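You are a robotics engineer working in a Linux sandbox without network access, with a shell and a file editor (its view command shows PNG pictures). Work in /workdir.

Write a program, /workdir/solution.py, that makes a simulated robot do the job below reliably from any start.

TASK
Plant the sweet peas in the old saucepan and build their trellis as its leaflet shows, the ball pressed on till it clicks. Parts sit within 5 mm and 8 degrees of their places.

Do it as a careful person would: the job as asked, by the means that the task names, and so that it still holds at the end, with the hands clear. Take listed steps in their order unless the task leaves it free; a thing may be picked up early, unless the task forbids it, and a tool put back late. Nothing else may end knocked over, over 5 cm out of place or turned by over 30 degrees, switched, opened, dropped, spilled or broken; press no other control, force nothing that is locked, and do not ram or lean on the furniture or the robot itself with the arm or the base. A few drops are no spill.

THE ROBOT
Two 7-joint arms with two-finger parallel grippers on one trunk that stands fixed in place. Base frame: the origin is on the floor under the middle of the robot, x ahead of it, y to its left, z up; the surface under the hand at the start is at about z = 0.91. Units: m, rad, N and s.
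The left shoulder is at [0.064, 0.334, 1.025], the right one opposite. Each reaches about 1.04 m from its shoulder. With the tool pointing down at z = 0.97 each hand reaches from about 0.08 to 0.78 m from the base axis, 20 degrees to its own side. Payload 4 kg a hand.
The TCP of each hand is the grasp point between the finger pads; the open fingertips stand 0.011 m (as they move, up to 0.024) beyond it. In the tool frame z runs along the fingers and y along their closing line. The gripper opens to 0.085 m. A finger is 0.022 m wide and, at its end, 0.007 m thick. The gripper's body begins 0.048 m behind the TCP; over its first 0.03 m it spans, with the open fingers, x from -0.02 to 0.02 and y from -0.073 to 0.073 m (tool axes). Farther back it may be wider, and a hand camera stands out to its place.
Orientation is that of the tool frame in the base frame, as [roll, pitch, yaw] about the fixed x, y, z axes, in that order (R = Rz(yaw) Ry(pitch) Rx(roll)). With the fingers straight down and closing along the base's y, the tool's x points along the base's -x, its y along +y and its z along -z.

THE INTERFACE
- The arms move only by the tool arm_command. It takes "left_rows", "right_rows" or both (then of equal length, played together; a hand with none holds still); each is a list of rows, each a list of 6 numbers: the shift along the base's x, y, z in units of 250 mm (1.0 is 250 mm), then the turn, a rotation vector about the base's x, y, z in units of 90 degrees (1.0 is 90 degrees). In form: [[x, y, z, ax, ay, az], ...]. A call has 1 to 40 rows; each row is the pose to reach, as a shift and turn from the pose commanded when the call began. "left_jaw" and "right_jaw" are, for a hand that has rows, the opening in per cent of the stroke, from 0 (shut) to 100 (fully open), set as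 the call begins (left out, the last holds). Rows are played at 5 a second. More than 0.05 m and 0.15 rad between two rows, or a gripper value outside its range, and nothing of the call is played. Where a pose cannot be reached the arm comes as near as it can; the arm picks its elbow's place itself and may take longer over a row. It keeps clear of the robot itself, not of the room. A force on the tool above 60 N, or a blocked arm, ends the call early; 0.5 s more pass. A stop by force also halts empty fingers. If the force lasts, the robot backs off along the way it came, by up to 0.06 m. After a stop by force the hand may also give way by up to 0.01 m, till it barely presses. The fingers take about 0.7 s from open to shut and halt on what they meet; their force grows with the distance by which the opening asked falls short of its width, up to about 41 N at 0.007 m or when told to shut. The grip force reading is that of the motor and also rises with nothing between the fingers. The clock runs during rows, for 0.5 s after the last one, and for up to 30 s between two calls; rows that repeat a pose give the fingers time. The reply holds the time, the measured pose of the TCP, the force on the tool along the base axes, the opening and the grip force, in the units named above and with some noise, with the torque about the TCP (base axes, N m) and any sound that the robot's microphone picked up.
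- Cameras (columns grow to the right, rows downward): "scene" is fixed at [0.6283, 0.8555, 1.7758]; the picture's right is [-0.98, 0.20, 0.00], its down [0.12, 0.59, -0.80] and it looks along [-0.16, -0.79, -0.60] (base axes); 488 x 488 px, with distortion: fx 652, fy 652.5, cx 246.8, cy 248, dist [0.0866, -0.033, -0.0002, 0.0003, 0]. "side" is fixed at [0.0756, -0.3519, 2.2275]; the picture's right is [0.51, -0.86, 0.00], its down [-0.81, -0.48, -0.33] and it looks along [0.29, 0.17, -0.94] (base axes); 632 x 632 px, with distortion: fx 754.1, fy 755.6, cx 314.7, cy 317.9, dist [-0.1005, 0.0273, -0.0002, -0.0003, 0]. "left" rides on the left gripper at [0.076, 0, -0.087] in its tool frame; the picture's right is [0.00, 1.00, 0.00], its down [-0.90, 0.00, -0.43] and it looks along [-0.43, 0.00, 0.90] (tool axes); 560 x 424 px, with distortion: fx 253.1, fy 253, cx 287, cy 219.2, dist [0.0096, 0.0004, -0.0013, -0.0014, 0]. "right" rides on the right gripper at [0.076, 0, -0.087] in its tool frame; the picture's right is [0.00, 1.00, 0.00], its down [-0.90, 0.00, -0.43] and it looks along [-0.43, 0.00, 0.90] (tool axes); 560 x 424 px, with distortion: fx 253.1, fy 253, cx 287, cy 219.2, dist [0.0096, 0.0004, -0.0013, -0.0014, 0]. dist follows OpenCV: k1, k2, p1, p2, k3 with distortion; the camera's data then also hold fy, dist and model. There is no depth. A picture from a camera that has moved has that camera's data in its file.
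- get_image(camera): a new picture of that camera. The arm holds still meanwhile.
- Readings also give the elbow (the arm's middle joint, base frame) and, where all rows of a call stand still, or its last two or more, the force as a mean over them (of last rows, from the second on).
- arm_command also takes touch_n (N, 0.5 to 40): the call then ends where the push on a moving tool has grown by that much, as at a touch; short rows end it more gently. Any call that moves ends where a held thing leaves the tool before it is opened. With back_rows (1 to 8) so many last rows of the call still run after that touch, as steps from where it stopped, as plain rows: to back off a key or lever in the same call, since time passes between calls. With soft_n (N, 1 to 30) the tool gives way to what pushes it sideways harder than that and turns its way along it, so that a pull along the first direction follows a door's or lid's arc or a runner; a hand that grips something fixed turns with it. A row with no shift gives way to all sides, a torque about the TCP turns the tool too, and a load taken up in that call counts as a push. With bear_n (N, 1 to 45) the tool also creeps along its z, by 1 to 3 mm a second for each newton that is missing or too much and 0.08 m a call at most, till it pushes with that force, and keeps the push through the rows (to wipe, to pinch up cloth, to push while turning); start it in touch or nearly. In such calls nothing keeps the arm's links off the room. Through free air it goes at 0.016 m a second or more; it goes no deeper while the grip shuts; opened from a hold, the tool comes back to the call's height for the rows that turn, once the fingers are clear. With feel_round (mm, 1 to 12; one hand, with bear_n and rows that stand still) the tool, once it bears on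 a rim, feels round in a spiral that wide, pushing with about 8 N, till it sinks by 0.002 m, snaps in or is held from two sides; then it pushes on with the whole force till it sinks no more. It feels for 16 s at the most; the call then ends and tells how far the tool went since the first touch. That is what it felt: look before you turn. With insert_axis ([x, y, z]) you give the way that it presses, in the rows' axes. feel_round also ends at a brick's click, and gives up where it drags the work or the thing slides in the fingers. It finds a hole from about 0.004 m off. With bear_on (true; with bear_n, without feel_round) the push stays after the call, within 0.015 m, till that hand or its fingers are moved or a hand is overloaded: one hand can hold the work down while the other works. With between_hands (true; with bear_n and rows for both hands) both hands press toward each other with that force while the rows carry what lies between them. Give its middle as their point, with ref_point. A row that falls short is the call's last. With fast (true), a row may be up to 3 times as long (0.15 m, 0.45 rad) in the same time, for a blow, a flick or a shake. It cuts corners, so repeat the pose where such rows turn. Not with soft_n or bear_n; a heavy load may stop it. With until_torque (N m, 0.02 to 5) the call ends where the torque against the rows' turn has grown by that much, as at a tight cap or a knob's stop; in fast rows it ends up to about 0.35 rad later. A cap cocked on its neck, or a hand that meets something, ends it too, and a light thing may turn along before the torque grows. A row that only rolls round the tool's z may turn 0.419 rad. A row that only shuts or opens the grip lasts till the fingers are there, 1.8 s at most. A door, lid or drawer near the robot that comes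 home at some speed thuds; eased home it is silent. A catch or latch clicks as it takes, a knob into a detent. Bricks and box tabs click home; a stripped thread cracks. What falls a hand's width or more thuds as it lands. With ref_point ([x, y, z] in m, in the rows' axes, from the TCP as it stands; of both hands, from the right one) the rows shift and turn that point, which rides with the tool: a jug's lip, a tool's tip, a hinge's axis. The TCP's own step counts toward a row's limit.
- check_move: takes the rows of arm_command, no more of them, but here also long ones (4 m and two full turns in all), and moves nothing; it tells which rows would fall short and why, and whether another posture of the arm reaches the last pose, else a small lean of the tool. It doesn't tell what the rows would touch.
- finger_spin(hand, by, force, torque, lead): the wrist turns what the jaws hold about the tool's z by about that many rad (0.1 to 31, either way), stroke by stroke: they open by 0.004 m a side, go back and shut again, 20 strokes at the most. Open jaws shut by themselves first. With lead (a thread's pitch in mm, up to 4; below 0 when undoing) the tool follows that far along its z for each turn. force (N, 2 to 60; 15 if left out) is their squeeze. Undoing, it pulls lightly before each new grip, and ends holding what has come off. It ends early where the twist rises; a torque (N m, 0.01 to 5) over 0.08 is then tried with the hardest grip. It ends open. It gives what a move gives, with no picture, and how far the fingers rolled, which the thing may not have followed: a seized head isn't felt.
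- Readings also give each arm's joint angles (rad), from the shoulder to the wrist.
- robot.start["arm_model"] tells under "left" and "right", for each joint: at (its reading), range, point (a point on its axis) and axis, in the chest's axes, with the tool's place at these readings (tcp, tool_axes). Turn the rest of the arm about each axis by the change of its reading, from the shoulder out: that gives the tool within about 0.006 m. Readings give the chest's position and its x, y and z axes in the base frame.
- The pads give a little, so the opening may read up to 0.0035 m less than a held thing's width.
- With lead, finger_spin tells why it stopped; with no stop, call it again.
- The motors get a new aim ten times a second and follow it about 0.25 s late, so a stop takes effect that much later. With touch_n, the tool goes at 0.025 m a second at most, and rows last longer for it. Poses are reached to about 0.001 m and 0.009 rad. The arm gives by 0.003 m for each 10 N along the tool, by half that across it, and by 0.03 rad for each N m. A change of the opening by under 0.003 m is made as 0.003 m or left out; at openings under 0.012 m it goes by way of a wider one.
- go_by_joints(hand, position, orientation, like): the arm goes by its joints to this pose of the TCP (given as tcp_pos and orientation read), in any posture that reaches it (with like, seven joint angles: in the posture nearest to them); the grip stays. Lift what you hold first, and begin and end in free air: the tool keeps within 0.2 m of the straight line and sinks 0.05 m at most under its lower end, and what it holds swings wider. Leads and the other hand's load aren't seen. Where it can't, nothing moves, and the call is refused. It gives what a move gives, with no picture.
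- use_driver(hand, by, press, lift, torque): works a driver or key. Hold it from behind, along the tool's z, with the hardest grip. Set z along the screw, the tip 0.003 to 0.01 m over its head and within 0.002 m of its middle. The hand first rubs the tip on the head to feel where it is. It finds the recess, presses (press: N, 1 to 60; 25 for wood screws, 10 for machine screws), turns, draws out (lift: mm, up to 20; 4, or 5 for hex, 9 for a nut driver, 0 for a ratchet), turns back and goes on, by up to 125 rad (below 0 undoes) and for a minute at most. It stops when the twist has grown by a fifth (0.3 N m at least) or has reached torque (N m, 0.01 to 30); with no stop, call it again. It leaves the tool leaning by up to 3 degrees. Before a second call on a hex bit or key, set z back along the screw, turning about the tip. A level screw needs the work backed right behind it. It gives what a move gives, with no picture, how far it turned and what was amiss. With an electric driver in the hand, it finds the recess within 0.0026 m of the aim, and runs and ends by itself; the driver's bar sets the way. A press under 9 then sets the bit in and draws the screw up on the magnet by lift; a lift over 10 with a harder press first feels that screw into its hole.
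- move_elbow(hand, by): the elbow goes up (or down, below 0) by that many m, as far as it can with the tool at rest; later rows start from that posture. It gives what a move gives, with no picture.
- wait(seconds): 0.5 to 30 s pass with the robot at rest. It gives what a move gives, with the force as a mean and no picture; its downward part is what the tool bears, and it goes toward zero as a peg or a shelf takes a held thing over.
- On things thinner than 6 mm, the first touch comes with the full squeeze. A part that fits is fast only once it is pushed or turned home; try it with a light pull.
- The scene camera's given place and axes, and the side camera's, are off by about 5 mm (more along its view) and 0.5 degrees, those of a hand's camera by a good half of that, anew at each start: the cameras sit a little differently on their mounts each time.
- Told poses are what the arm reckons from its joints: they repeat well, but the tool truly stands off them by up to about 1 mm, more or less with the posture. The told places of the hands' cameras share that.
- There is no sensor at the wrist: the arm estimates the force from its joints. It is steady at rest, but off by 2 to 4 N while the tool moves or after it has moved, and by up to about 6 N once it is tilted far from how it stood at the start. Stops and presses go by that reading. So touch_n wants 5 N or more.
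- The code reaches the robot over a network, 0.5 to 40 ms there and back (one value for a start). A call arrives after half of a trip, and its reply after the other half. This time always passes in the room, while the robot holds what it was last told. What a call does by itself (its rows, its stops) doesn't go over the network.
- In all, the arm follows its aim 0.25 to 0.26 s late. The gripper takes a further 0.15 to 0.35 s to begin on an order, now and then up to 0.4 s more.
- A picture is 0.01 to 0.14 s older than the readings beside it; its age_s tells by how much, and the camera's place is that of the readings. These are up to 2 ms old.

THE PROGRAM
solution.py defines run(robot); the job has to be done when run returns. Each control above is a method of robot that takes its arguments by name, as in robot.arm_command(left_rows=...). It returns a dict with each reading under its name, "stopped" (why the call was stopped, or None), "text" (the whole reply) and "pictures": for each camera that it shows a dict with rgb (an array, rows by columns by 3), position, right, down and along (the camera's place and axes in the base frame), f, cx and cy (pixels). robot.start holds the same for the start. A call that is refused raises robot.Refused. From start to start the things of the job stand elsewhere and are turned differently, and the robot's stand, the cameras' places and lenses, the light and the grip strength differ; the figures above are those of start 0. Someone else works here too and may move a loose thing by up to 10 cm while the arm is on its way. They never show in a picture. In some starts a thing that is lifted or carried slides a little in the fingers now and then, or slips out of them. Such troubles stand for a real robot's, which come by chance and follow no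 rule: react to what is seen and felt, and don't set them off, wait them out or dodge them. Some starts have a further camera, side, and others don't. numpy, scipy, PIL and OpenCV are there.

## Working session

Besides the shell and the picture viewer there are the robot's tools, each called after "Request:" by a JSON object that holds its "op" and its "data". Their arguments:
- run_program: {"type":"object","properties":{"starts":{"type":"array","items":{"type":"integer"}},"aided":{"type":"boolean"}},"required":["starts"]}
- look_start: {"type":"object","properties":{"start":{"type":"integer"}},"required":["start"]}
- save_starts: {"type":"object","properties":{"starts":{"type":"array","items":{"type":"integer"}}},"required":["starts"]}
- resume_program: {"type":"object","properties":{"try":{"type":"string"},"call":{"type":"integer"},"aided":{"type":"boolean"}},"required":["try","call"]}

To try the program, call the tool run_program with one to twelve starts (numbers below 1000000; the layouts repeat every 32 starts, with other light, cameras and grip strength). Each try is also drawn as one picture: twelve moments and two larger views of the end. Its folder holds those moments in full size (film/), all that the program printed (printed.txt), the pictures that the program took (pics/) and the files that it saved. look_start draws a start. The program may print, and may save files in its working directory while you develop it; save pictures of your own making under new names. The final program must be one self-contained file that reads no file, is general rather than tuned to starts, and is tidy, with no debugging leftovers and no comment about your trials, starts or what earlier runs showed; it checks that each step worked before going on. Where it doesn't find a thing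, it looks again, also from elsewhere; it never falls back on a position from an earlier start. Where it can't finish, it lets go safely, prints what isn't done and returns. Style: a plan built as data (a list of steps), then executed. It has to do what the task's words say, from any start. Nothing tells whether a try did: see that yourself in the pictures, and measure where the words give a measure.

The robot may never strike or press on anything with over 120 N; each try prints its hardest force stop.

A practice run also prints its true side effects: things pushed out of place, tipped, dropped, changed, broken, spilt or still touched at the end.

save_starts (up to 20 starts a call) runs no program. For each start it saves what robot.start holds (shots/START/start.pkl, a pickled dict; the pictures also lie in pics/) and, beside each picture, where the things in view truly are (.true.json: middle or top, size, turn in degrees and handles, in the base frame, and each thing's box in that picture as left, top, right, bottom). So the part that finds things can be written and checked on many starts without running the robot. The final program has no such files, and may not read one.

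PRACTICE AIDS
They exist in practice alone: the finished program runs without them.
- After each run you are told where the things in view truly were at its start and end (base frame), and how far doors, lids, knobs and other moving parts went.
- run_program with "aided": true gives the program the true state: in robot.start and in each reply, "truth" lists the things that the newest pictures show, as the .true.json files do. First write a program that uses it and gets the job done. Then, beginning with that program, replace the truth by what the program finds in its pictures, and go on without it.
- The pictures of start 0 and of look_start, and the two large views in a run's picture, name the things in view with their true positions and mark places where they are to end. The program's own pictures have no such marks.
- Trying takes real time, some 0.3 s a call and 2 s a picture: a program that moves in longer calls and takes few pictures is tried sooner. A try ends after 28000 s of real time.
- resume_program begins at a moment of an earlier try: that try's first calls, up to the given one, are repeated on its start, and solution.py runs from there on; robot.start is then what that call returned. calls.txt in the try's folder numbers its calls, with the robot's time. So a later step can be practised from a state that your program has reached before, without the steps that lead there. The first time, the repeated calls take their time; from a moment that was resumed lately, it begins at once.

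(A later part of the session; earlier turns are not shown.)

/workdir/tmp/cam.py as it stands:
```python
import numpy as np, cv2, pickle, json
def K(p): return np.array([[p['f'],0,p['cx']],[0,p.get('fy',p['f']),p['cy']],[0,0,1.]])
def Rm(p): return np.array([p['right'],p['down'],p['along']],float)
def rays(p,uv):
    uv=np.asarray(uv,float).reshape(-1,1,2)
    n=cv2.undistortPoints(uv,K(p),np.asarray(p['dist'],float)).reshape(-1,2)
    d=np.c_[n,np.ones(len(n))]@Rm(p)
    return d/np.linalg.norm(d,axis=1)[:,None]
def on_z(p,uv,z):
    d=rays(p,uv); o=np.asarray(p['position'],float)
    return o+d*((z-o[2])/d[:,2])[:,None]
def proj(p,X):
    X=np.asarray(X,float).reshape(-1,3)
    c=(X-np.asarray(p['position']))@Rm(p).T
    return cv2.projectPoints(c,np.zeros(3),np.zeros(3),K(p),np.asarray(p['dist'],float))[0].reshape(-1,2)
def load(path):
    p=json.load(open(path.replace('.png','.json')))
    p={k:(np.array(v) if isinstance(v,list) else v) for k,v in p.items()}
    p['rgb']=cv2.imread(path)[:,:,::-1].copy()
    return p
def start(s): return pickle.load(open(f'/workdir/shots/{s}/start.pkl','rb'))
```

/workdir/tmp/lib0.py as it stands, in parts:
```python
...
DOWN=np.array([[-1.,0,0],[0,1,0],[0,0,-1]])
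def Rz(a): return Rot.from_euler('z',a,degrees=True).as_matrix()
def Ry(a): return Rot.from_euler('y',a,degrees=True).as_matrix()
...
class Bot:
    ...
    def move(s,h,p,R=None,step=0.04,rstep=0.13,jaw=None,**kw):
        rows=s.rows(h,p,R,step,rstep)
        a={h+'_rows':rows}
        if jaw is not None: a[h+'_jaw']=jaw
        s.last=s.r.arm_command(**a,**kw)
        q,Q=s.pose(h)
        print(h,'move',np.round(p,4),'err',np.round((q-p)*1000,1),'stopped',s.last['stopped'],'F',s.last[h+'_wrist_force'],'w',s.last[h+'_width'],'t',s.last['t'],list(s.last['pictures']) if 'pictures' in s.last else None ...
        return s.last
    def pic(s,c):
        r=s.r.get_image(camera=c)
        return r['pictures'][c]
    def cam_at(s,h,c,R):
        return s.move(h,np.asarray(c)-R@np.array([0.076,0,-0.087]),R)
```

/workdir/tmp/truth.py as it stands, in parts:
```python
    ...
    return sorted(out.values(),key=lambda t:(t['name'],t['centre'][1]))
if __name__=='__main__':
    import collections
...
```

View /workdir/tmp/a.png

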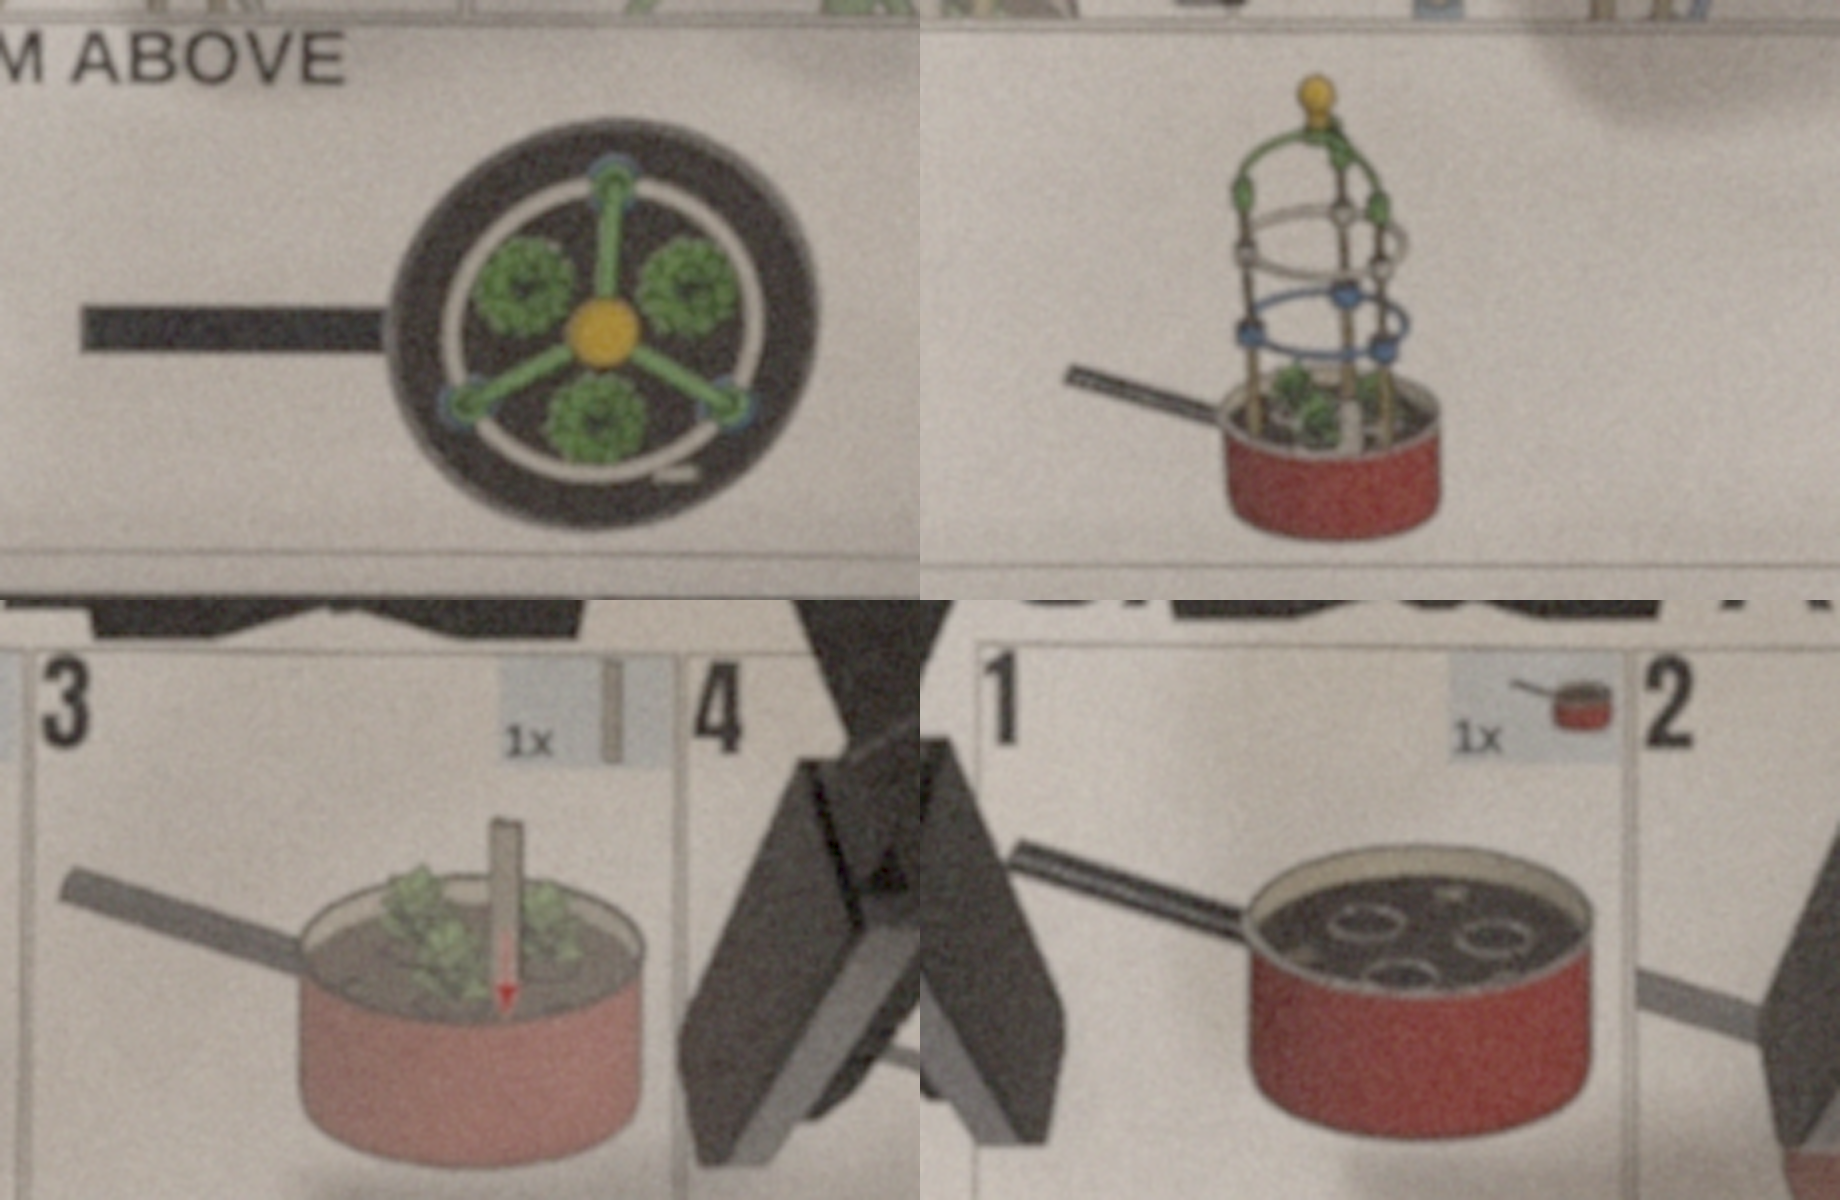

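```bash
cd /workdir; cat tmp/lib0.py > solution.py; cat >> solution.py <<'E'
def run(robot):
    b=Bot(robot)
    def look(h,target,dist,yaw,pitch):
        # pitch: tool tilt; camera axis passes through target
        R=Rz(yaw)@Ry(-pitch)@DOWN
        a=R@np.array([-0.431,0,0.902])
        b.cam_at(h,np.array(target)-a*dist,R); b.pic(h)
    b.move('left',[0.35,0.25,1.25],DOWN)
    b.move('right',[0.35,-0.15,1.25],DOWN)
    pan=[0.502,-0.099,0.98]
    look('right',pan,0.25,20,0)
    look('right',pan,0.19,20,-15)
    look('right',pan,0.19,60,-15)
    look('right',pan,0.19,90,0)
    look('right',pan,0.19,30,20)
    b.move('right',[0.35,-0.15,1.2],DOWN)
    s=[0.33,-0.203,0.95]
    look('right',s,0.19,30,0)
    look('right',s,0.16,30,30)
    look('right',[0.265,-0.224,0.925],0.16,60,0)
    look('right',[0.265,-0.224,0.925],0.15,90,10)
    b.move('right',[0.3,-0.3,1.15],DOWN)
    look('right',[0.315,-0.343,0.92],0.2,0,-10)
    look('right',[0.315,-0.343,0.92],0.16,30,-15)
    look('right',[0.315,-0.343,0.92],0.16,60,15)
    b.move('right',[0.3,-0.3,1.15],DOWN)
    look('right',[0.47,-0.37,1.0],0.24,0,20)
    look('right',[0.47,-0.37,1.1],0.22,0,45)
    look('right',[0.466,-0.342,1.15],0.17,0,55)
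    look('right',[0.487,-0.44,0.98],0.16,-15,25)
    b.move('right',[0.3,-0.3,1.15],DOWN)
    look('left',[0.561,0.131,0.92],0.2,0,-15)
    look('left',[0.561,0.131,0.92],0.16,-30,25)
    b.move('left',[0.4,0.2,1.15],DOWN)
    look('left',[0.34,0.119,0.95],0.2,-30,-20)
    look('left',[0.34,0.119,0.96],0.17,-60,20)
    look('left',[0.34,0.119,0.96],0.17,-90,45)
    b.move('left',[0.35,0.2,1.15],Rz(-90)@DOWN)
    look('left',[0.304,-0.021,0.95],0.16,-110,30)
    b.move('left',[0.35,0.2,1.15],Rz(-60)@DOWN)
    for c in ('scene','side'): b.pic(c)
E
```

```text
(no output)
```

Request:
{"op": "run_program", "data": {"starts": [0]}}

```text
start 0: the program ran to its end; ended at 51 s after 55 calls; force stops 0; side effects: none; picture: runs/003_start0/film.png
truly, at the start (base frame, m): old red saucepan middle [0.496, -0.034, 0.962], turned -85.0 degrees; white trellis hoop middle [0.315, -0.343, 0.918], turned 177.0 degrees; sweet pea seedling middle [0.304, -0.021, 0.951], turned -93.0 degrees; blue trellis hoop middle [0.561, 0.131, 0.918], turned -73.0 degrees; sweet pea seedling middle [0.334, -0.111, 0.951], turned -55.0 degrees; beaded cane middle [0.477, -0.391, 1.06], turned -77.0 degrees; sweet pea label middle [0.487, -0.44, 0.962], turned -78.0 degrees; sweet pea seedling middle [0.33, -0.203, 0.951], turned -175.0 degrees; beaded cane middle [0.466, -0.342, 1.06], turned -77.0 degrees; beaded cane middle [0.455, -0.293, 1.06], turned -77.0 degrees; green trellis dome middle [0.34, 0.119, 0.948], turned -83.0 degrees; yellow ball finial middle [0.265, -0.224, 0.925], turned -154.0 degrees; cane rack middle [0.471, -0.366, 0.93], turned -78.0 degrees
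truly, at the end (base frame, m): old red saucepan middle [0.493, -0.032, 0.962], turned -80.0 degrees; white trellis hoop middle [0.315, -0.343, 0.918], turned 177.0 degrees; sweet pea seedling middle [0.304, -0.021, 0.951], turned -93.0 degrees; blue trellis hoop middle [0.561, 0.131, 0.918], turned -73.0 degrees; sweet pea seedling middle [0.334, -0.111, 0.951], turned -55.0 degrees; beaded cane middle [0.477, -0.391, 1.06], turned -77.0 degrees; sweet pea label middle [0.487, -0.44, 0.962], turned -78.0 degrees; sweet pea seedling middle [0.33, -0.203, 0.951], turned -175.0 degrees; beaded cane middle [0.466, -0.342, 1.06], turned -77.0 degrees; beaded cane middle [0.455, -0.293, 1.06], turned -77.0 degrees; green trellis dome middle [0.34, 0.119, 0.948], turned -83.0 degrees; yellow ball finial middle [0.265, -0.224, 0.925], turned -154.0 degrees; cane rack middle [0.471, -0.366, 0.93], turned -78.0 degrees; small pink saucer middle [0.602, 0.33, 0.919], turned -90.0 degrees; bare succulent middle [0.722, 0.27, 0.945], turned -90.0 degrees
ight hand): the arm was blocked (upper arm on something outside); the commanded pose is now the measured one F [-0.2, -0.3, 0.4] w 0.0851 t 25.1 []
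right move [ 0.3  -0.3   1.15] err [ 10.5 100.4 -35. ] stopped stopped in row 2 (right hand): the arm was blocked (upper arm on something outside); the commanded pose is now the measured one F [-0.7, 0.0, 0.1] w 0.0851 t 26.0 []
right move [ 0.3999 -0.37    1.1123] err [-87.3 167.7   4. ] stopped stopped in row 2 (right hand): the arm was blocked (upper arm on something outside); the commanded pose is now the measured one F [-0.5, 0.4, 0.1] w 0.0851 t 27.6 []
right move [ 0.3779 -0.37    1.1655] err [-64.4 162.9 -48.1] stopped stopped in row 2 (right hand): the arm was blocked (upper arm on something outside); the commanded pose is now the measured one F [-0.5, 1.0, -0.3] w 0.0851 t 29.3 []
right move [ 0.4132 -0.342   1.1903] err [-96.3 132.2 -71. ] stopped stopped in row 2 (right hand): the arm was blocked (upper arm on something outside); the commanded pose is now the measured one F [-0.6, 0.8, 0.7] w 0.0851 t 30.2 []
right move [ 0.4698 -0.4354  1.0349] err [-146.4  218.    80. ] stopped stopped in row 2 (right hand): the arm was blocked (upper arm on something outside); the commanded pose is now the measured one F [0.2, 0.3, -1.1] w 0.0851 t 32.0 []
right move [ 0.3  -0.3   1.15] err [ 19.9  73.1 -30.3] stopped stopped in row 2 (right hand): the arm was blocked (upper arm on something outside); the commanded pose is now the measured one F [-0.7, 0.5, -0.1] w 0.0851 t 32.9 []
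left move [0.5753 0.131  1.0129] err [-0.2 -1.  -0.1] stopped None F [0.8, -1.3, -1.3] w 0.0851 t 35.2 []
left move [0.5455 0.1399 0.9749] err [ 0.6 -2.2  6. ] stopped None F [1.5, -3.1, 7.6] w 0.0851 t 37.2 []
left move [0.4  0.2  1.15] err [-1.4  3.6 -6.3] stopped None F [-0.8, -1.2, 0.8] w 0.0851 t 39.0 []
left move [0.3594 0.1078 1.0413] err [ 0.5 -1.1  0.7] stopped None F [-1.0, -1.0, -0.8] w 0.0851 t 40.5 []
left move [0.3299 0.1364 1.0233] err [-0.3 -0.  -0.1] stopped None F [-1.8, -1.0, -1.1] w 0.0851 t 42.8 []
left move [0.34   0.164  1.0088] err [0.4 0.  0.4] stopped None F [-0.5, -1.2, -1.7] w 0.0851 t 44.7 []
left move [0.35 0.2  1.15] err [ -2.1  -5.1 -20.9] stopped None F [-0.5, -2.0, -1.6] w 0.0851 t 46.7 []
left move [3.1170e-01 2.0000e-04 1.0032e+00] err [-1.  -0.2 -0.4] stopped None F [-0.9, -1.6, -1.6] w 0.0851 t 48.4 []
left move [0.35 0.2  1.15] err [0.5 0.3 0.4] stopped None F [0.5, -1.5, -1.0] w 0.0851 t 50.9 []
```

View /workdir/runs/003_start0/film.png

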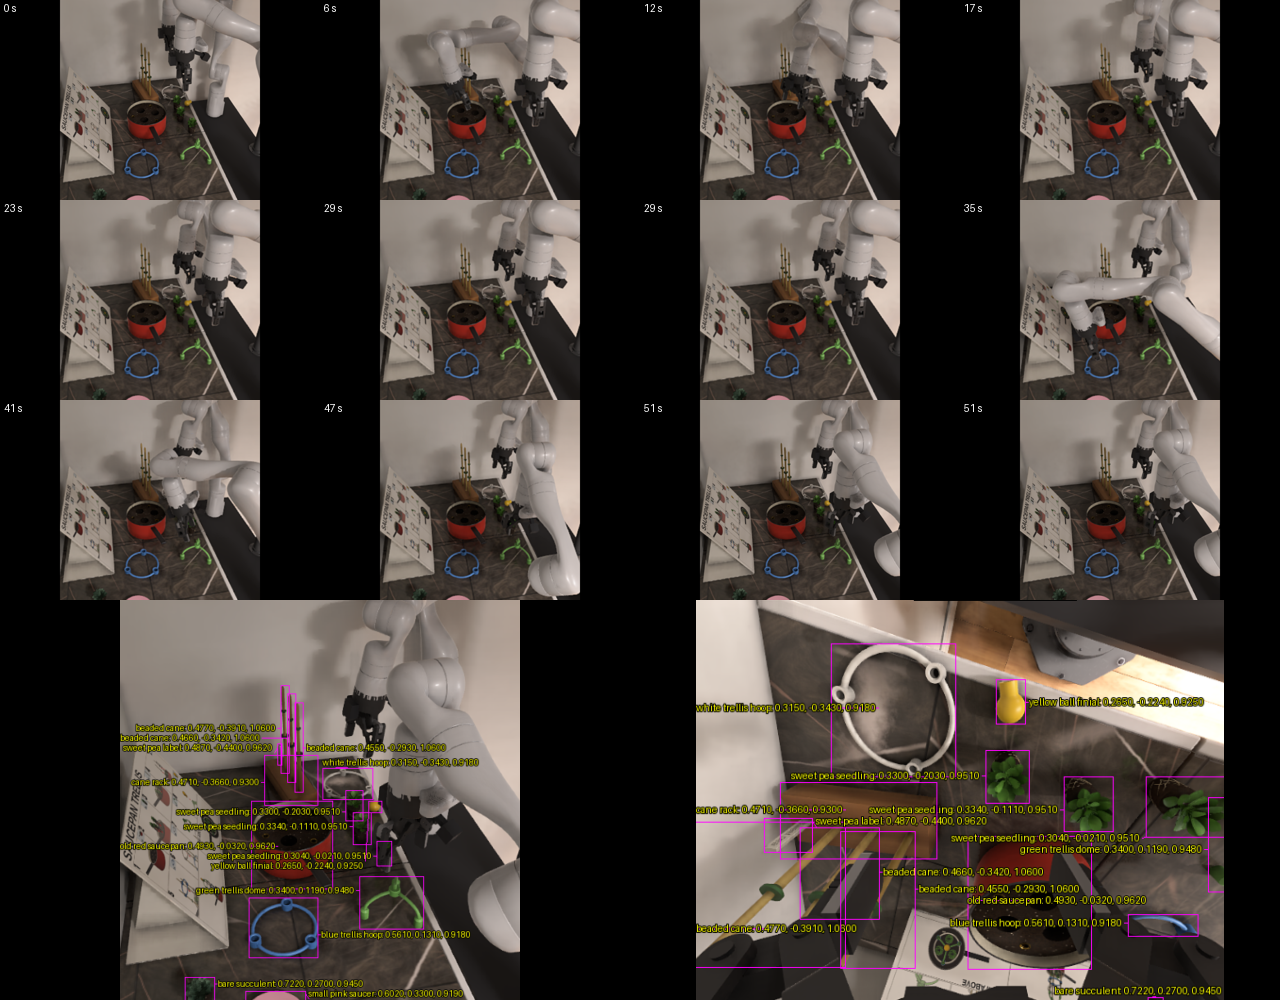

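```bash
cd /workdir; cut -c1-220 runs/003_start0/printed.txt | head -18; ls runs/003_start0/pics | grep png | tr '\n' ' '; ls runs/003_start0/film
```

```text
left move [0.35 0.25 1.25] err [-1.1  0.6  0.3] stopped None F [-1.2, 0.3, -0.9] w 0.0851 t 1.8 []
right move [ 0.35 -0.15  1.25] err [-0.4  0.5  0.4] stopped None F [-0.7, 0.4, 0.7] w 0.0851 t 3.1 []
right move [ 0.4722 -0.1099  1.1185] err [ 0.6  0.1 -0.6] stopped None F [0.4, 0.1, 0.2] w 0.0851 t 4.8 []
right move [ 0.5172 -0.0935  1.063 ] err [-0.6 -1.   0.1] stopped None F [-0.2, -0.5, 0.3] w 0.0851 t 6.0 []
right move [ 0.5101 -0.085   1.063 ] err [ 1.1 -3.  -1. ] stopped None F [0.5, -1.2, -0.6] w 0.0851 t 7.9 []
right move [ 0.502  -0.1049  1.0644] err [ 5.  13.7 -2.9] stopped None F [0.4, 0.8, 0.3] w 0.0851 t 9.0 []
right move [ 0.4722 -0.1162  1.0573] err [ 3.5 20.5 -0.9] stopped stopped in row 6 (right hand): the arm was blocked (upper arm on something outside); the commanded pose is now the measured one F [-0.4, 0.0, 0.5] w 0.085
right move [ 0.35 -0.15  1.2 ] err [-0.1  0.4  0.1] stopped None F [-0.4, 1.5, 0.6] w 0.0851 t 13.4 []
right move [ 0.3249 -0.2059  1.0344] err [ 16.2  39.4 113.1] stopped stopped in row 3 (right hand): the arm was blocked (upper arm on something outside); the commanded pose is now the measured one F [-0.6, -0.2, 1.4] w 0
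right move [ 0.3105 -0.2143  1.0032] err [ 28.8  49.6 142.4] stopped stopped in row 2 (right hand): the arm was blocked (upper arm on something outside); the commanded pose is now the measured one F [1.0, 0.4, 1.0] w 0.0
right move [ 0.2685 -0.2179  0.9823] err [ 59.8  57.  156.1] stopped stopped in row 2 (right hand): the arm was blocked (upper arm on something outside); the commanded pose is now the measured one F [-0.5, -0.2, 1.9] w 0
right move [ 0.265  -0.2212  0.9745] err [ 52.7  63.7 157.5] stopped stopped in row 2 (right hand): the arm was blocked (upper arm on something outside); the commanded pose is now the measured one F [0.1, -1.9, 2.3] w 0.
right move [ 0.3  -0.3   1.15] err [ 15.3 138.1 -16.8] stopped stopped in row 2 (right hand): the arm was blocked (upper arm on something outside); the commanded pose is now the measured one F [-0.6, 0.2, 0.0] w 0.0851 t
right move [ 0.3212 -0.343   1.0138] err [ -6.8 169.1 110.7] stopped stopped in row 2 (right hand): the arm was blocked (upper arm on something outside); the commanded pose is now the measured one F [-0.2, 0.6, 0.2] w 0.
right move [ 0.3337 -0.3322  0.9735] err [-19.7 148.2 141. ] stopped stopped in row 2 (right hand): the arm was blocked (upper arm on something outside); the commanded pose is now the measured one F [0.0, 0.1, -0.7] w 0.
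right move [ 0.311  -0.35    0.9772] err [  1.8 160.6 132.7] stopped stopped in row 2 (right hand): the arm was blocked (upper arm on something outside); the commanded pose is now the measured one F [-0.2, -0.3, 0.4] w 0
right move [ 0.3  -0.3   1.15] err [ 10.5 100.4 -35. ] stopped stopped in row 2 (right hand): the arm was blocked (upper arm on something outside); the commanded pose is now the measured one F [-0.7, 0.0, 0.1] w 0.0851 t
right move [ 0.3999 -0.37    1.1123] err [-87.3 167.7   4. ] stopped stopped in row 2 (right hand): the arm was blocked (upper arm on something outside); the commanded pose is now the measured one F [-0.5, 0.4, 0.1] w 0.
000_left.png 000_right.png 000_scene.png 000_side.png 004_right.png 007_right.png 009_right.png 011_right.png 014_right.png 017_right.png 019_right.png 022_right.png 024_right.png 027_right.png 030_right.png 032_right.png 035_right.png 038_right.png 040_right.png 042_right.png 046_left.png 048_left.png 052_left.png 054_left.png 056_left.png 060_left.png 062_scene.png 063_side.png 00_0s.png
01_6s.png
02_12s.png
03_17s.png
04_23s.png
05_29s.png
06_29s.png
07_35s.png
08_41s.png
09_47s.png
10_51s.png
11_51s.png
```

```bash
cd /workdir; cat > tmp/mont.py <<'E'
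import cv2,glob,numpy as np,sys
def g(im,gm=0.6): return (255*(im/255.)**gm).astype(np.uint8)
def mont(ims,cols,out='/workdir/tmp/a.png'):
    h=max(i.shape[0] for i in ims); w=max(i.shape[1] for i in ims)
    ims=[cv2.copyMakeBorder(i,0,h-i.shape[0],0,w-i.shape[1],cv2.BORDER_CONSTANT) for i in ims]
    while len(ims)%cols: ims.append(np.zeros_like(ims[0]))
    cv2.imwrite(out,np.vstack([np.hstack(ims[i:i+cols]) for i in range(0,len(ims),cols)]))
if __name__=='__main__':
    run=sys.argv[1]; cols=int(sys.argv[2]); sc=float(sys.argv[3])
    ims=[]
    for n in sys.argv[4:]:
        for f in sorted(glob.glob(f'/workdir/runs/{run}*/pics/{n}*.png')):
            im=g(cv2.imread(f))
            if 'left' in f or 'right' in f: im=cv2.rotate(im,cv2.ROTATE_180)
            im=cv2.resize(im,None,fx=sc,fy=sc,interpolation=cv2.INTER_CUBIC if sc>1 else cv2.INTER_AREA)
            cv2.putText(im,f.split('/')[-1][:-4],(5,18),0,0.6,(0,255,255),2)
            ims.append(im)
    mont(ims,cols)
E
python3 tmp/mont.py 003 3 1.15 007 009 011 046 048 052 054 056 060
```

```text
(no output)
```

View /workdir/tmp/a.png

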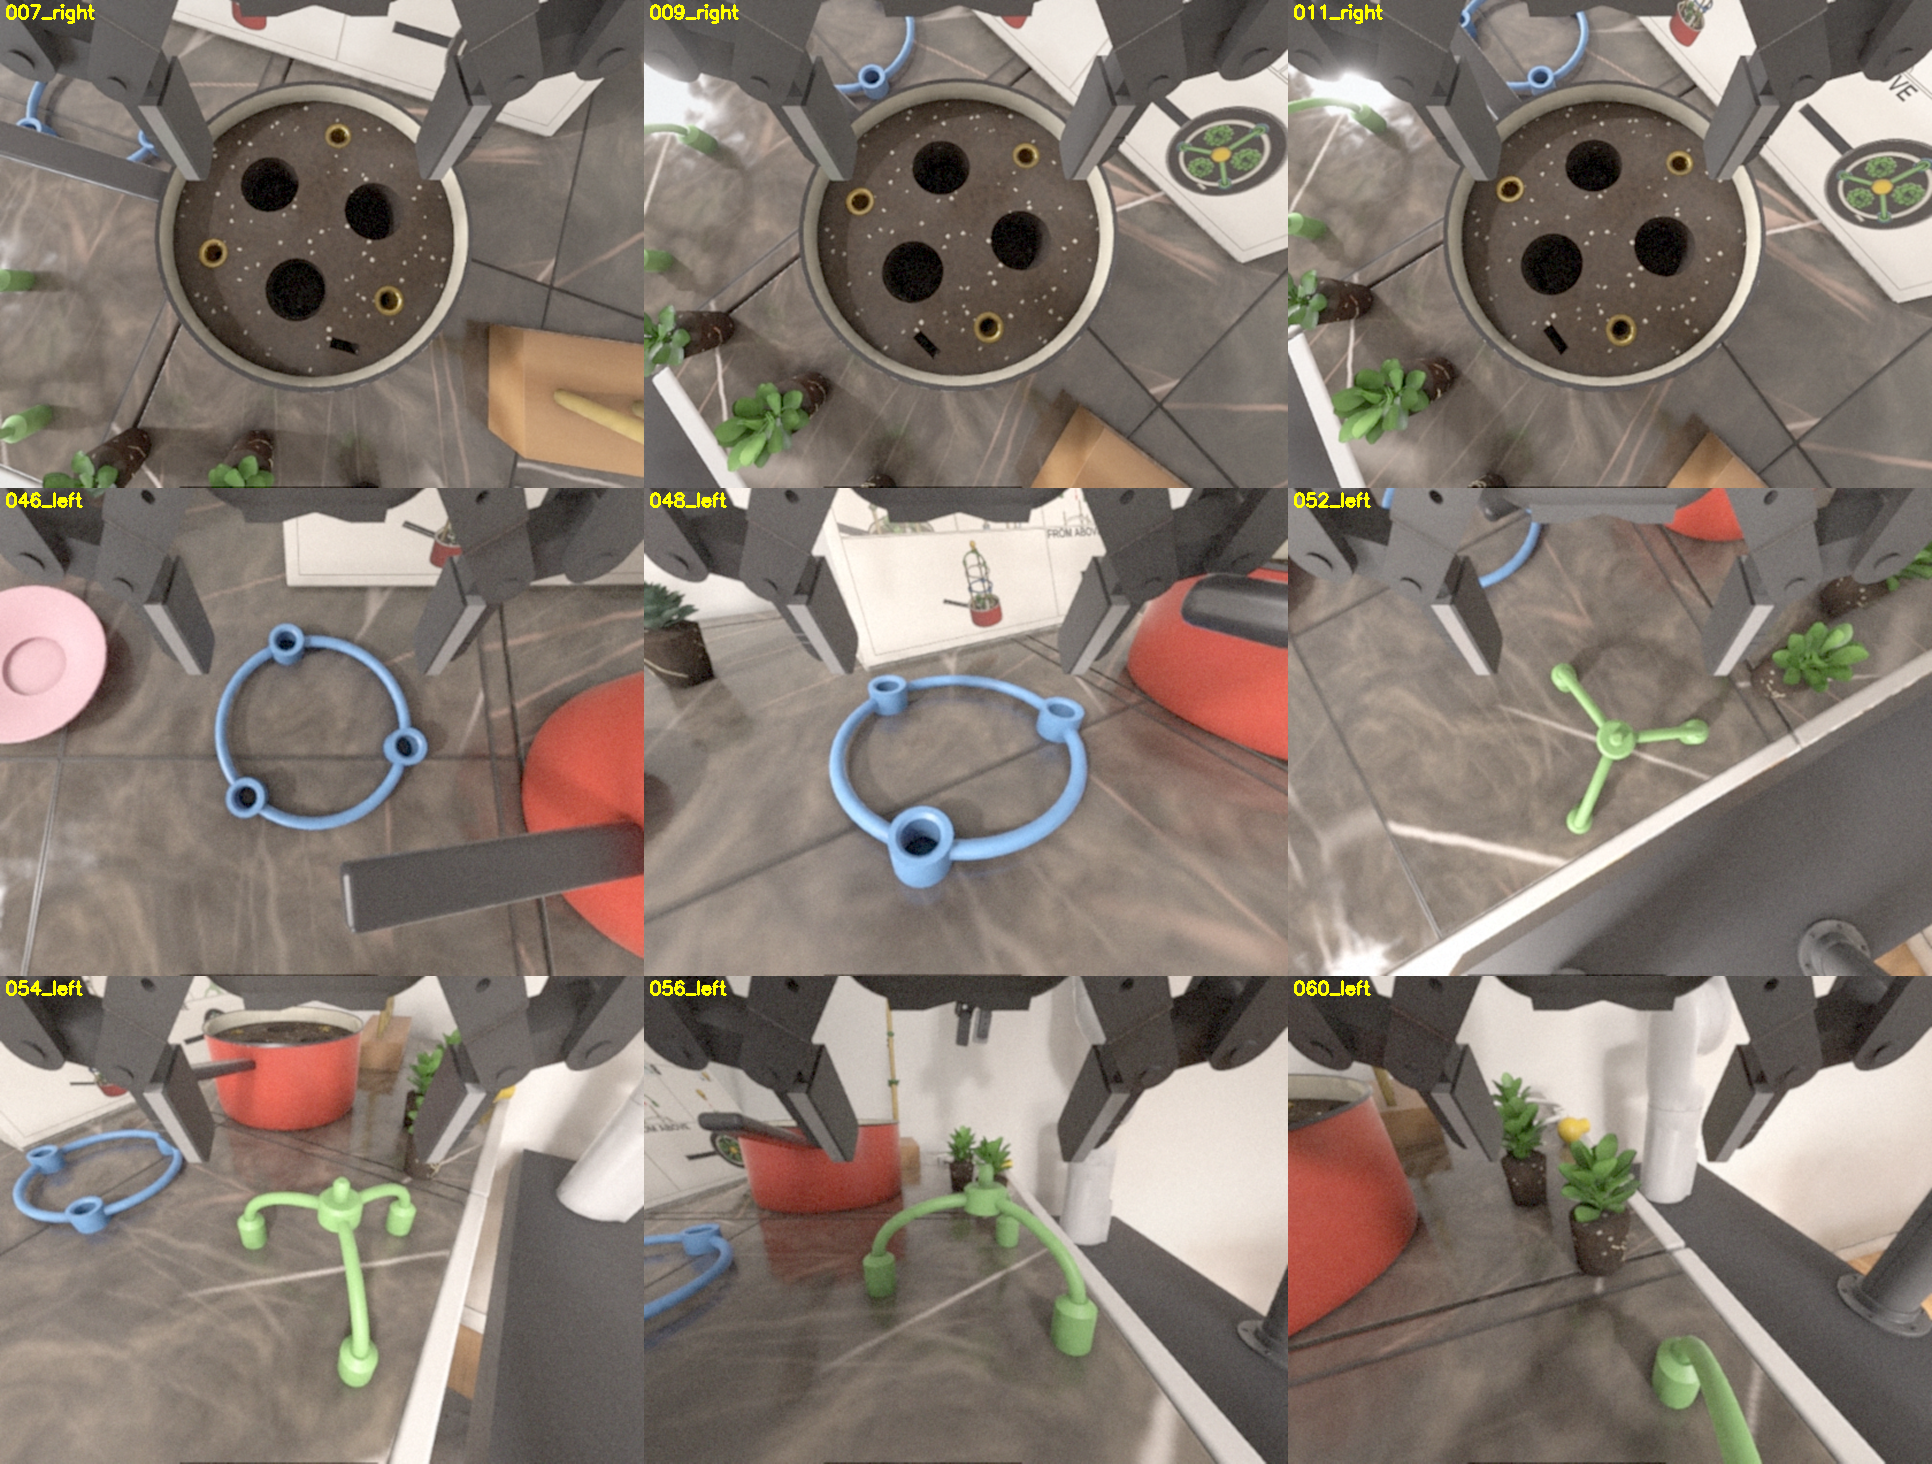

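```bash
cd /workdir/tmp; cat > kin.py <<'E'
import numpy as np
from scipy.spatial.transform import Rotation as Rot
def rod(a,t):
    x,y,z=a; c,s=np.cos(t),np.sin(t); C=1-c
    return np.array([[c+x*x*C,x*y*C-z*s,x*z*C+y*s],[y*x*C+z*s,c+y*y*C,y*z*C-x*s],[z*x*C-y*s,z*y*C+x*s,c+z*z*C]])
class Kin:
    def __init__(s,start,h):
        m=start['arm_model'][h]; A=np.array(start['chest axes']).T; o=np.array(start['chest position'])
        s.q0=np.array(m['at']); s.lim=np.array(m['range'])
        s.P=np.array(m['point'])@A.T+o; s.A=np.array(m['axis'])@A.T; s.A/=np.linalg.norm(s.A,axis=1)[:,None]
        s.tcp=A@m['tcp']+o; s.R=A@np.array(m['tool_axes']).T
    def fk(s,q):
        R=np.eye(3); t=np.zeros(3); P=np.zeros((7,3)); A=np.zeros((7,3))
        for i in range(7):
            P[i]=R@s.P[i]+t; A[i]=R@s.A[i]
            r=rod(s.A[i],q[i]-s.q0[i]); t=t+R@(s.P[i]-r@s.P[i]); R=R@r
        return R@s.tcp+t,R@s.R,P,A
    def jac(s,q):
        p,R,P,A=s.fk(q)
        return p,R,np.vstack([np.cross(A,p-P).T,A.T])
    def ik(s,q,p,R,it=30):
        q=np.array(q,float)
        for _ in range(it):
            p0,R0,J=s.jac(q); e=np.r_[p-p0,Rot.from_matrix(R@R0.T).as_rotvec()]
            if np.abs(e).max()<1e-5: return q,True
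            dq=J.T@np.linalg.solve(J@J.T+1e-5*np.eye(6),e); dq*=min(1,0.3/np.abs(dq).max())
            q=np.clip(q+dq,s.lim[:,0],s.lim[:,1])
        return q,False
E
python3 -c "
from cam import *; from kin import *
np.set_printoptions(precision=4,suppress=True,linewidth=150)
d=start(0)
p=d['pictures']['side']
print(on_z(p,[(440,537),(590,247),(0,272),(100,5)],0.91))
for h in ('left','right'):
    k=Kin(d,h); 
    for s in range(1,5):
        e=start(s); p,R,P,A=k.fk(e[h+'_joint angles']); print(h,p-e[h+'_tcp_pos'],P[3]-e[h+'_elbow'],e[h+'_joint angles'])
    print(k.fk(np.zeros(7)))
"

```

```text
[[ 0.2466 -0.4982  0.91  ]
 [ 0.8758 -0.5017  0.91  ]
 [ 0.2497  0.4555  0.91  ]
 [ 0.8713  0.6754  0.91  ]]
left [-0.0002 -0.0006 -0.0002] [-0.0002 -0.0003  0.0001] [0.667, 0.635, -0.187, 0.506, 0.122, 2.007, 2.375]
left [-0.      0.0004 -0.0003] [-0.0004  0.0003  0.0002] [0.771, 0.394, -0.024, 0.756, 0.007, 1.99, 2.351]
left [ 0.0002  0.0004 -0.0003] [-0.0001  0.0002  0.0002] [0.752, 0.675, 0.038, 0.417, -0.026, 2.051, 2.405]
left [-0.0001 -0.0003 -0.0007] [ 0.0006 -0.     -0.0005] [0.801, 0.346, 0.075, 0.855, -0.028, 1.943, 2.402]
(array([0.0602, 0.3287, 2.0693]), array([[-1.    , -0.0001,  0.    ],
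       [ 0.0001, -1.    ,  0.0001],
       [ 0.    ,  0.0001,  1.    ]]), array([[0.0601, 0.33  , 0.8963],
       [0.06  , 0.3354, 1.0247],
       [0.0601, 0.3418, 1.2351],
       [0.06  , 0.3354, 1.4455],
       [0.0601, 0.329 , 1.654 ],
       [0.0601, 0.3288, 1.7598],
       [0.0601, 0.3286, 1.9272]]), array([[ 0.    ,  0.    , -1.    ],
       [ 0.0003,  1.    ,  0.    ],
       [-0.    ,  0.    ,  1.    ],
       [ 0.0002,  1.    ,  0.    ],
       [-0.    ,  0.0001,  1.    ],
       [ 0.0002,  1.    , -0.0001],
       [ 0.    ,  0.0001,  1.    ]]))
right [-0.0004 -0.0002 -0.0002] [ 0.0001  0.0007 -0.0006] [-0.016, -0.005, 0.234, 1.408, 0.0, 1.737, -2.89]
right [ 0.0001 -0.0003  0.0002] [-0.0004  0.0006  0.0002] [1.08, 0.272, 1.62, 1.346, -0.279, 1.798, -2.667]
right [0.0007 0.0002 0.0002] [-0.0006  0.0005  0.0005] [1.621, -0.429, 0.97, 1.527, 0.367, 1.848, 2.55]
right [0.     0.0005 0.0001] [ 0.0003 -0.0005 -0.0002] [-1.368, 0.18, -1.723, 1.414, 0.178, 1.749, 2.819]
(array([ 0.0599, -0.3288,  2.0693]), array([[-1.    , -0.0002,  0.    ],
       [ 0.0002, -1.    , -0.0001],
       [ 0.    , -0.0001,  1.    ]]), array([[ 0.0599, -0.33  ,  0.8963],
       [ 0.06  , -0.3354,  1.0247],
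       [ 0.06  , -0.3418,  1.2351],
       [ 0.0599, -0.3354,  1.4454],
       [ 0.0599, -0.3291,  1.654 ],
       [ 0.0599, -0.3289,  1.7598],
       [ 0.0599, -0.3287,  1.9273]]), array([[ 0.    ,  0.    ,  1.    ],
       [ 0.0001,  1.    ,  0.    ],
       [-0.    , -0.    , -1.    ],
       [ 0.0001,  1.    ,  0.    ],
       [ 0.    ,  0.    , -1.    ],
       [ 0.0001,  1.    ,  0.    ],
       [-0.    ,  0.0001, -1.    ]]))
```

```bash
cd /workdir/tmp; cat > crop.py <<'E'
import cv2,sys,numpy as np,glob
from mont import *
def crop(f,x0,y0,x1,y1,sc,grid=10,gm=0.6):
    im=g(cv2.imread(f),gm)[y0:y1,x0:x1]
    im=cv2.resize(im,None,fx=sc,fy=sc,interpolation=cv2.INTER_CUBIC)
    if grid:
        for x in range((x0//grid+1)*grid,x1,grid):
            X=int((x-x0+0.5)*sc); cv2.line(im,(X,0),(X,6),(0,255,255),1)
            if x%(2*grid)==0: cv2.putText(im,str(x),(X-12,18),0,0.4,(0,255,255),1)
        for y in range((y0//grid+1)*grid,y1,grid):
            Y=int((y-y0+0.5)*sc); cv2.line(im,(0,Y),(6,Y),(0,255,255),1)
            if y%(2*grid)==0: cv2.putText(im,str(y),(8,Y+4),0,0.4,(0,255,255),1)
    return im
E
python3 -c "
from crop import *
f='/workdir/runs/003_start0/pics/'
mont([crop(f+'007_right.png',140,70,440,370,3.2),crop(f+'009_right.png',140,70,440,370,3.2)],2)
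"
```

```text
(no output)
```

View /workdir/tmp/a.png

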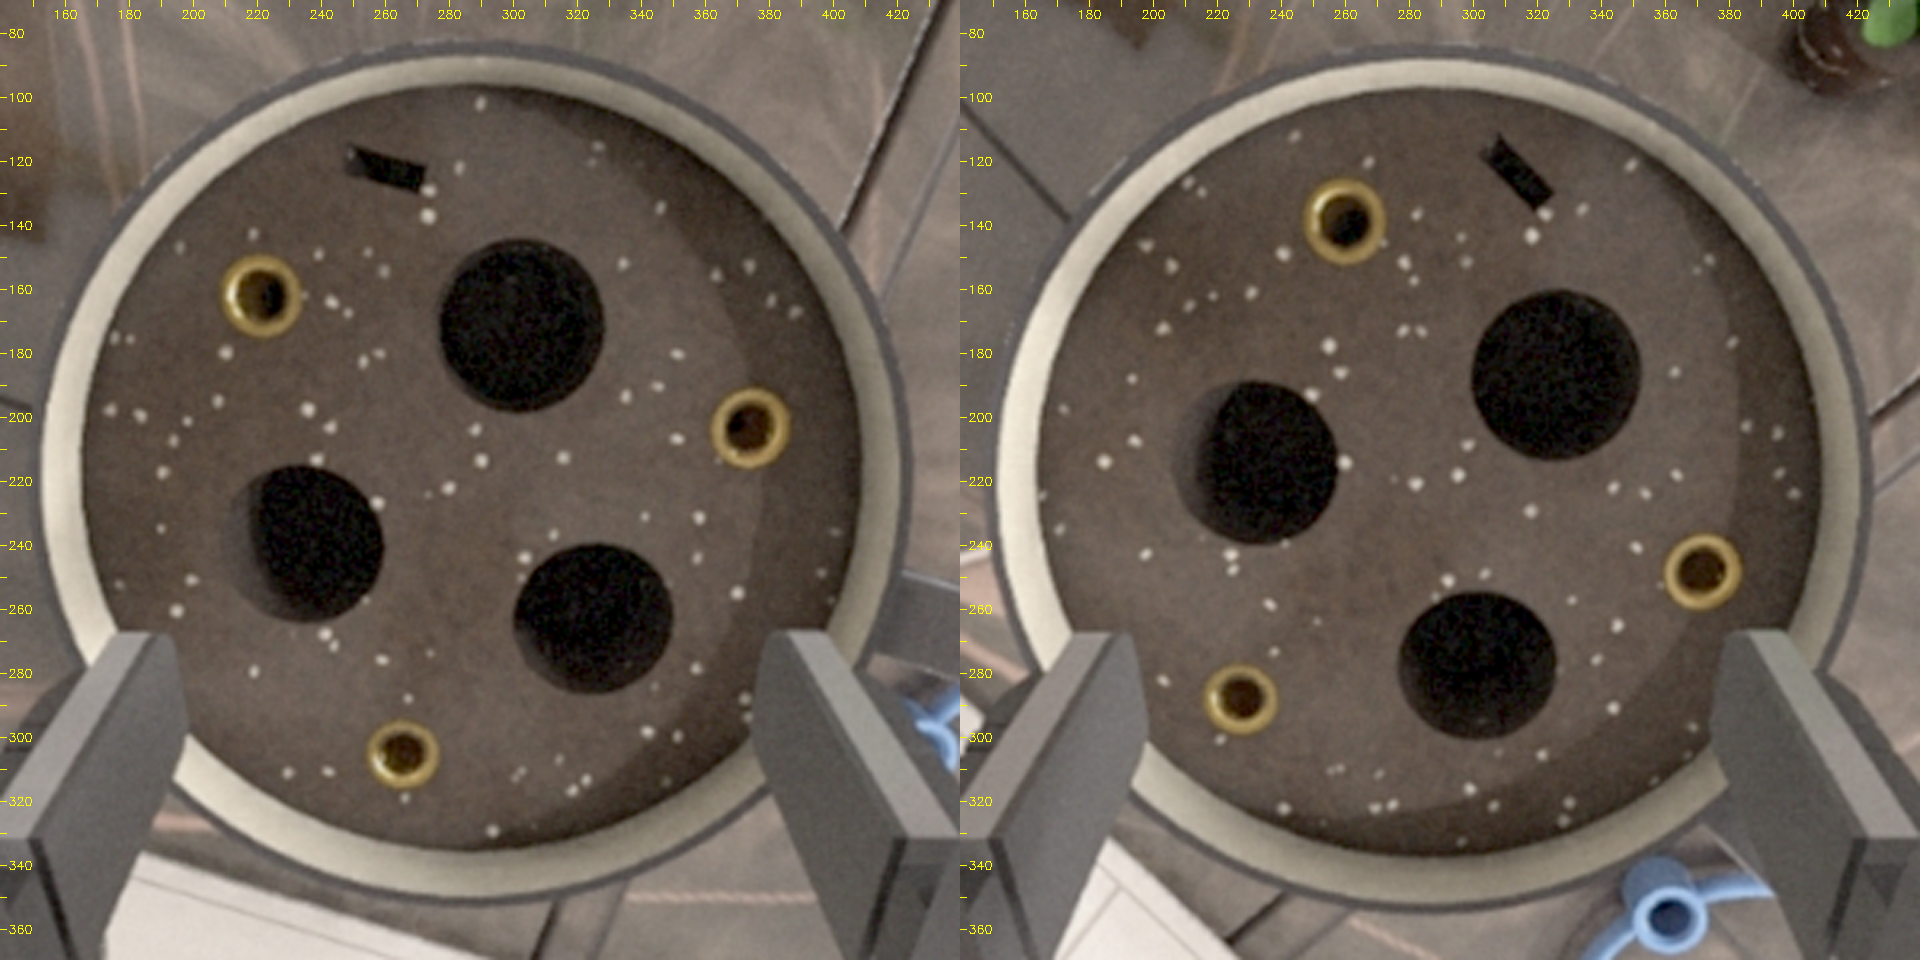

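```bash
cd /workdir/tmp; cat >> cam.py <<'E'
def tri(ps,uvs):
    A=np.zeros((3,3)); b=np.zeros(3)
    for p,uv in zip(ps,uvs):
        d=rays(p,[uv])[0]; M=np.eye(3)-np.outer(d,d); A+=M; b+=M@np.asarray(p['position'])
    X=np.linalg.solve(A,b)
    return X,[float(np.round(np.linalg.norm(proj(p,X)[0]-uv),2)) for p,uv in zip(ps,uvs)]
def ortho(p,c,z,half,res=0.0005):
    n=int(2*half/res); g=(np.arange(n)-n/2+0.5)*res
    # image: up = +x, left = +y
    X=np.stack([c[0]-g[:,None]+0*g[None,:],c[1]-g[None,:]+0*g[:,None],np.full((n,n),z)],-1)
    uv=proj(p,X.reshape(-1,3)).reshape(n,n,2).astype(np.float32)
    return cv2.remap(p['rgb'],uv[...,0],uv[...,1],cv2.INTER_CUBIC)
E
python3 -c "
from cam import *; from mont import *
np.set_printoptions(precision=4,suppress=True,linewidth=150)
f='/workdir/runs/003_start0/pics/'
ps=[load(f+n+'_right.png') for n in ('004','007','009','011','014')]
for a,b in [((221,162),(259.5,139)),((374,203.5),(371.5,248.5)),((265.5,305.5),(227,288)),((302.5,171),(326,186.5)),((325,263),(301,277.5)),((260.5,122.5),(313.5,124))]:
    print(tri(ps[1:3],[a,b]))
ims=[g(ortho(p,(0.502,-0.099),0.985,0.1,0.0004))[:,:,::-1] for p in ps]
mont(ims,3)
"

```

```text
(array([ 0.4769, -0.1527,  1.0045]), [0.34, 0.31])
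(array([ 0.4685, -0.0523,  1.0035]), [0.15, 0.13])
(array([ 0.5608, -0.0951,  1.0019]), [0.07, 0.09])
(array([ 0.4645, -0.1028,  0.9972]), [0.03, 0.01])
(array([ 0.5178, -0.0666,  1.0003]), [0.05, 0.02])
(array([ 0.4456, -0.1379,  0.999 ]), [0.22, 0.2])
```

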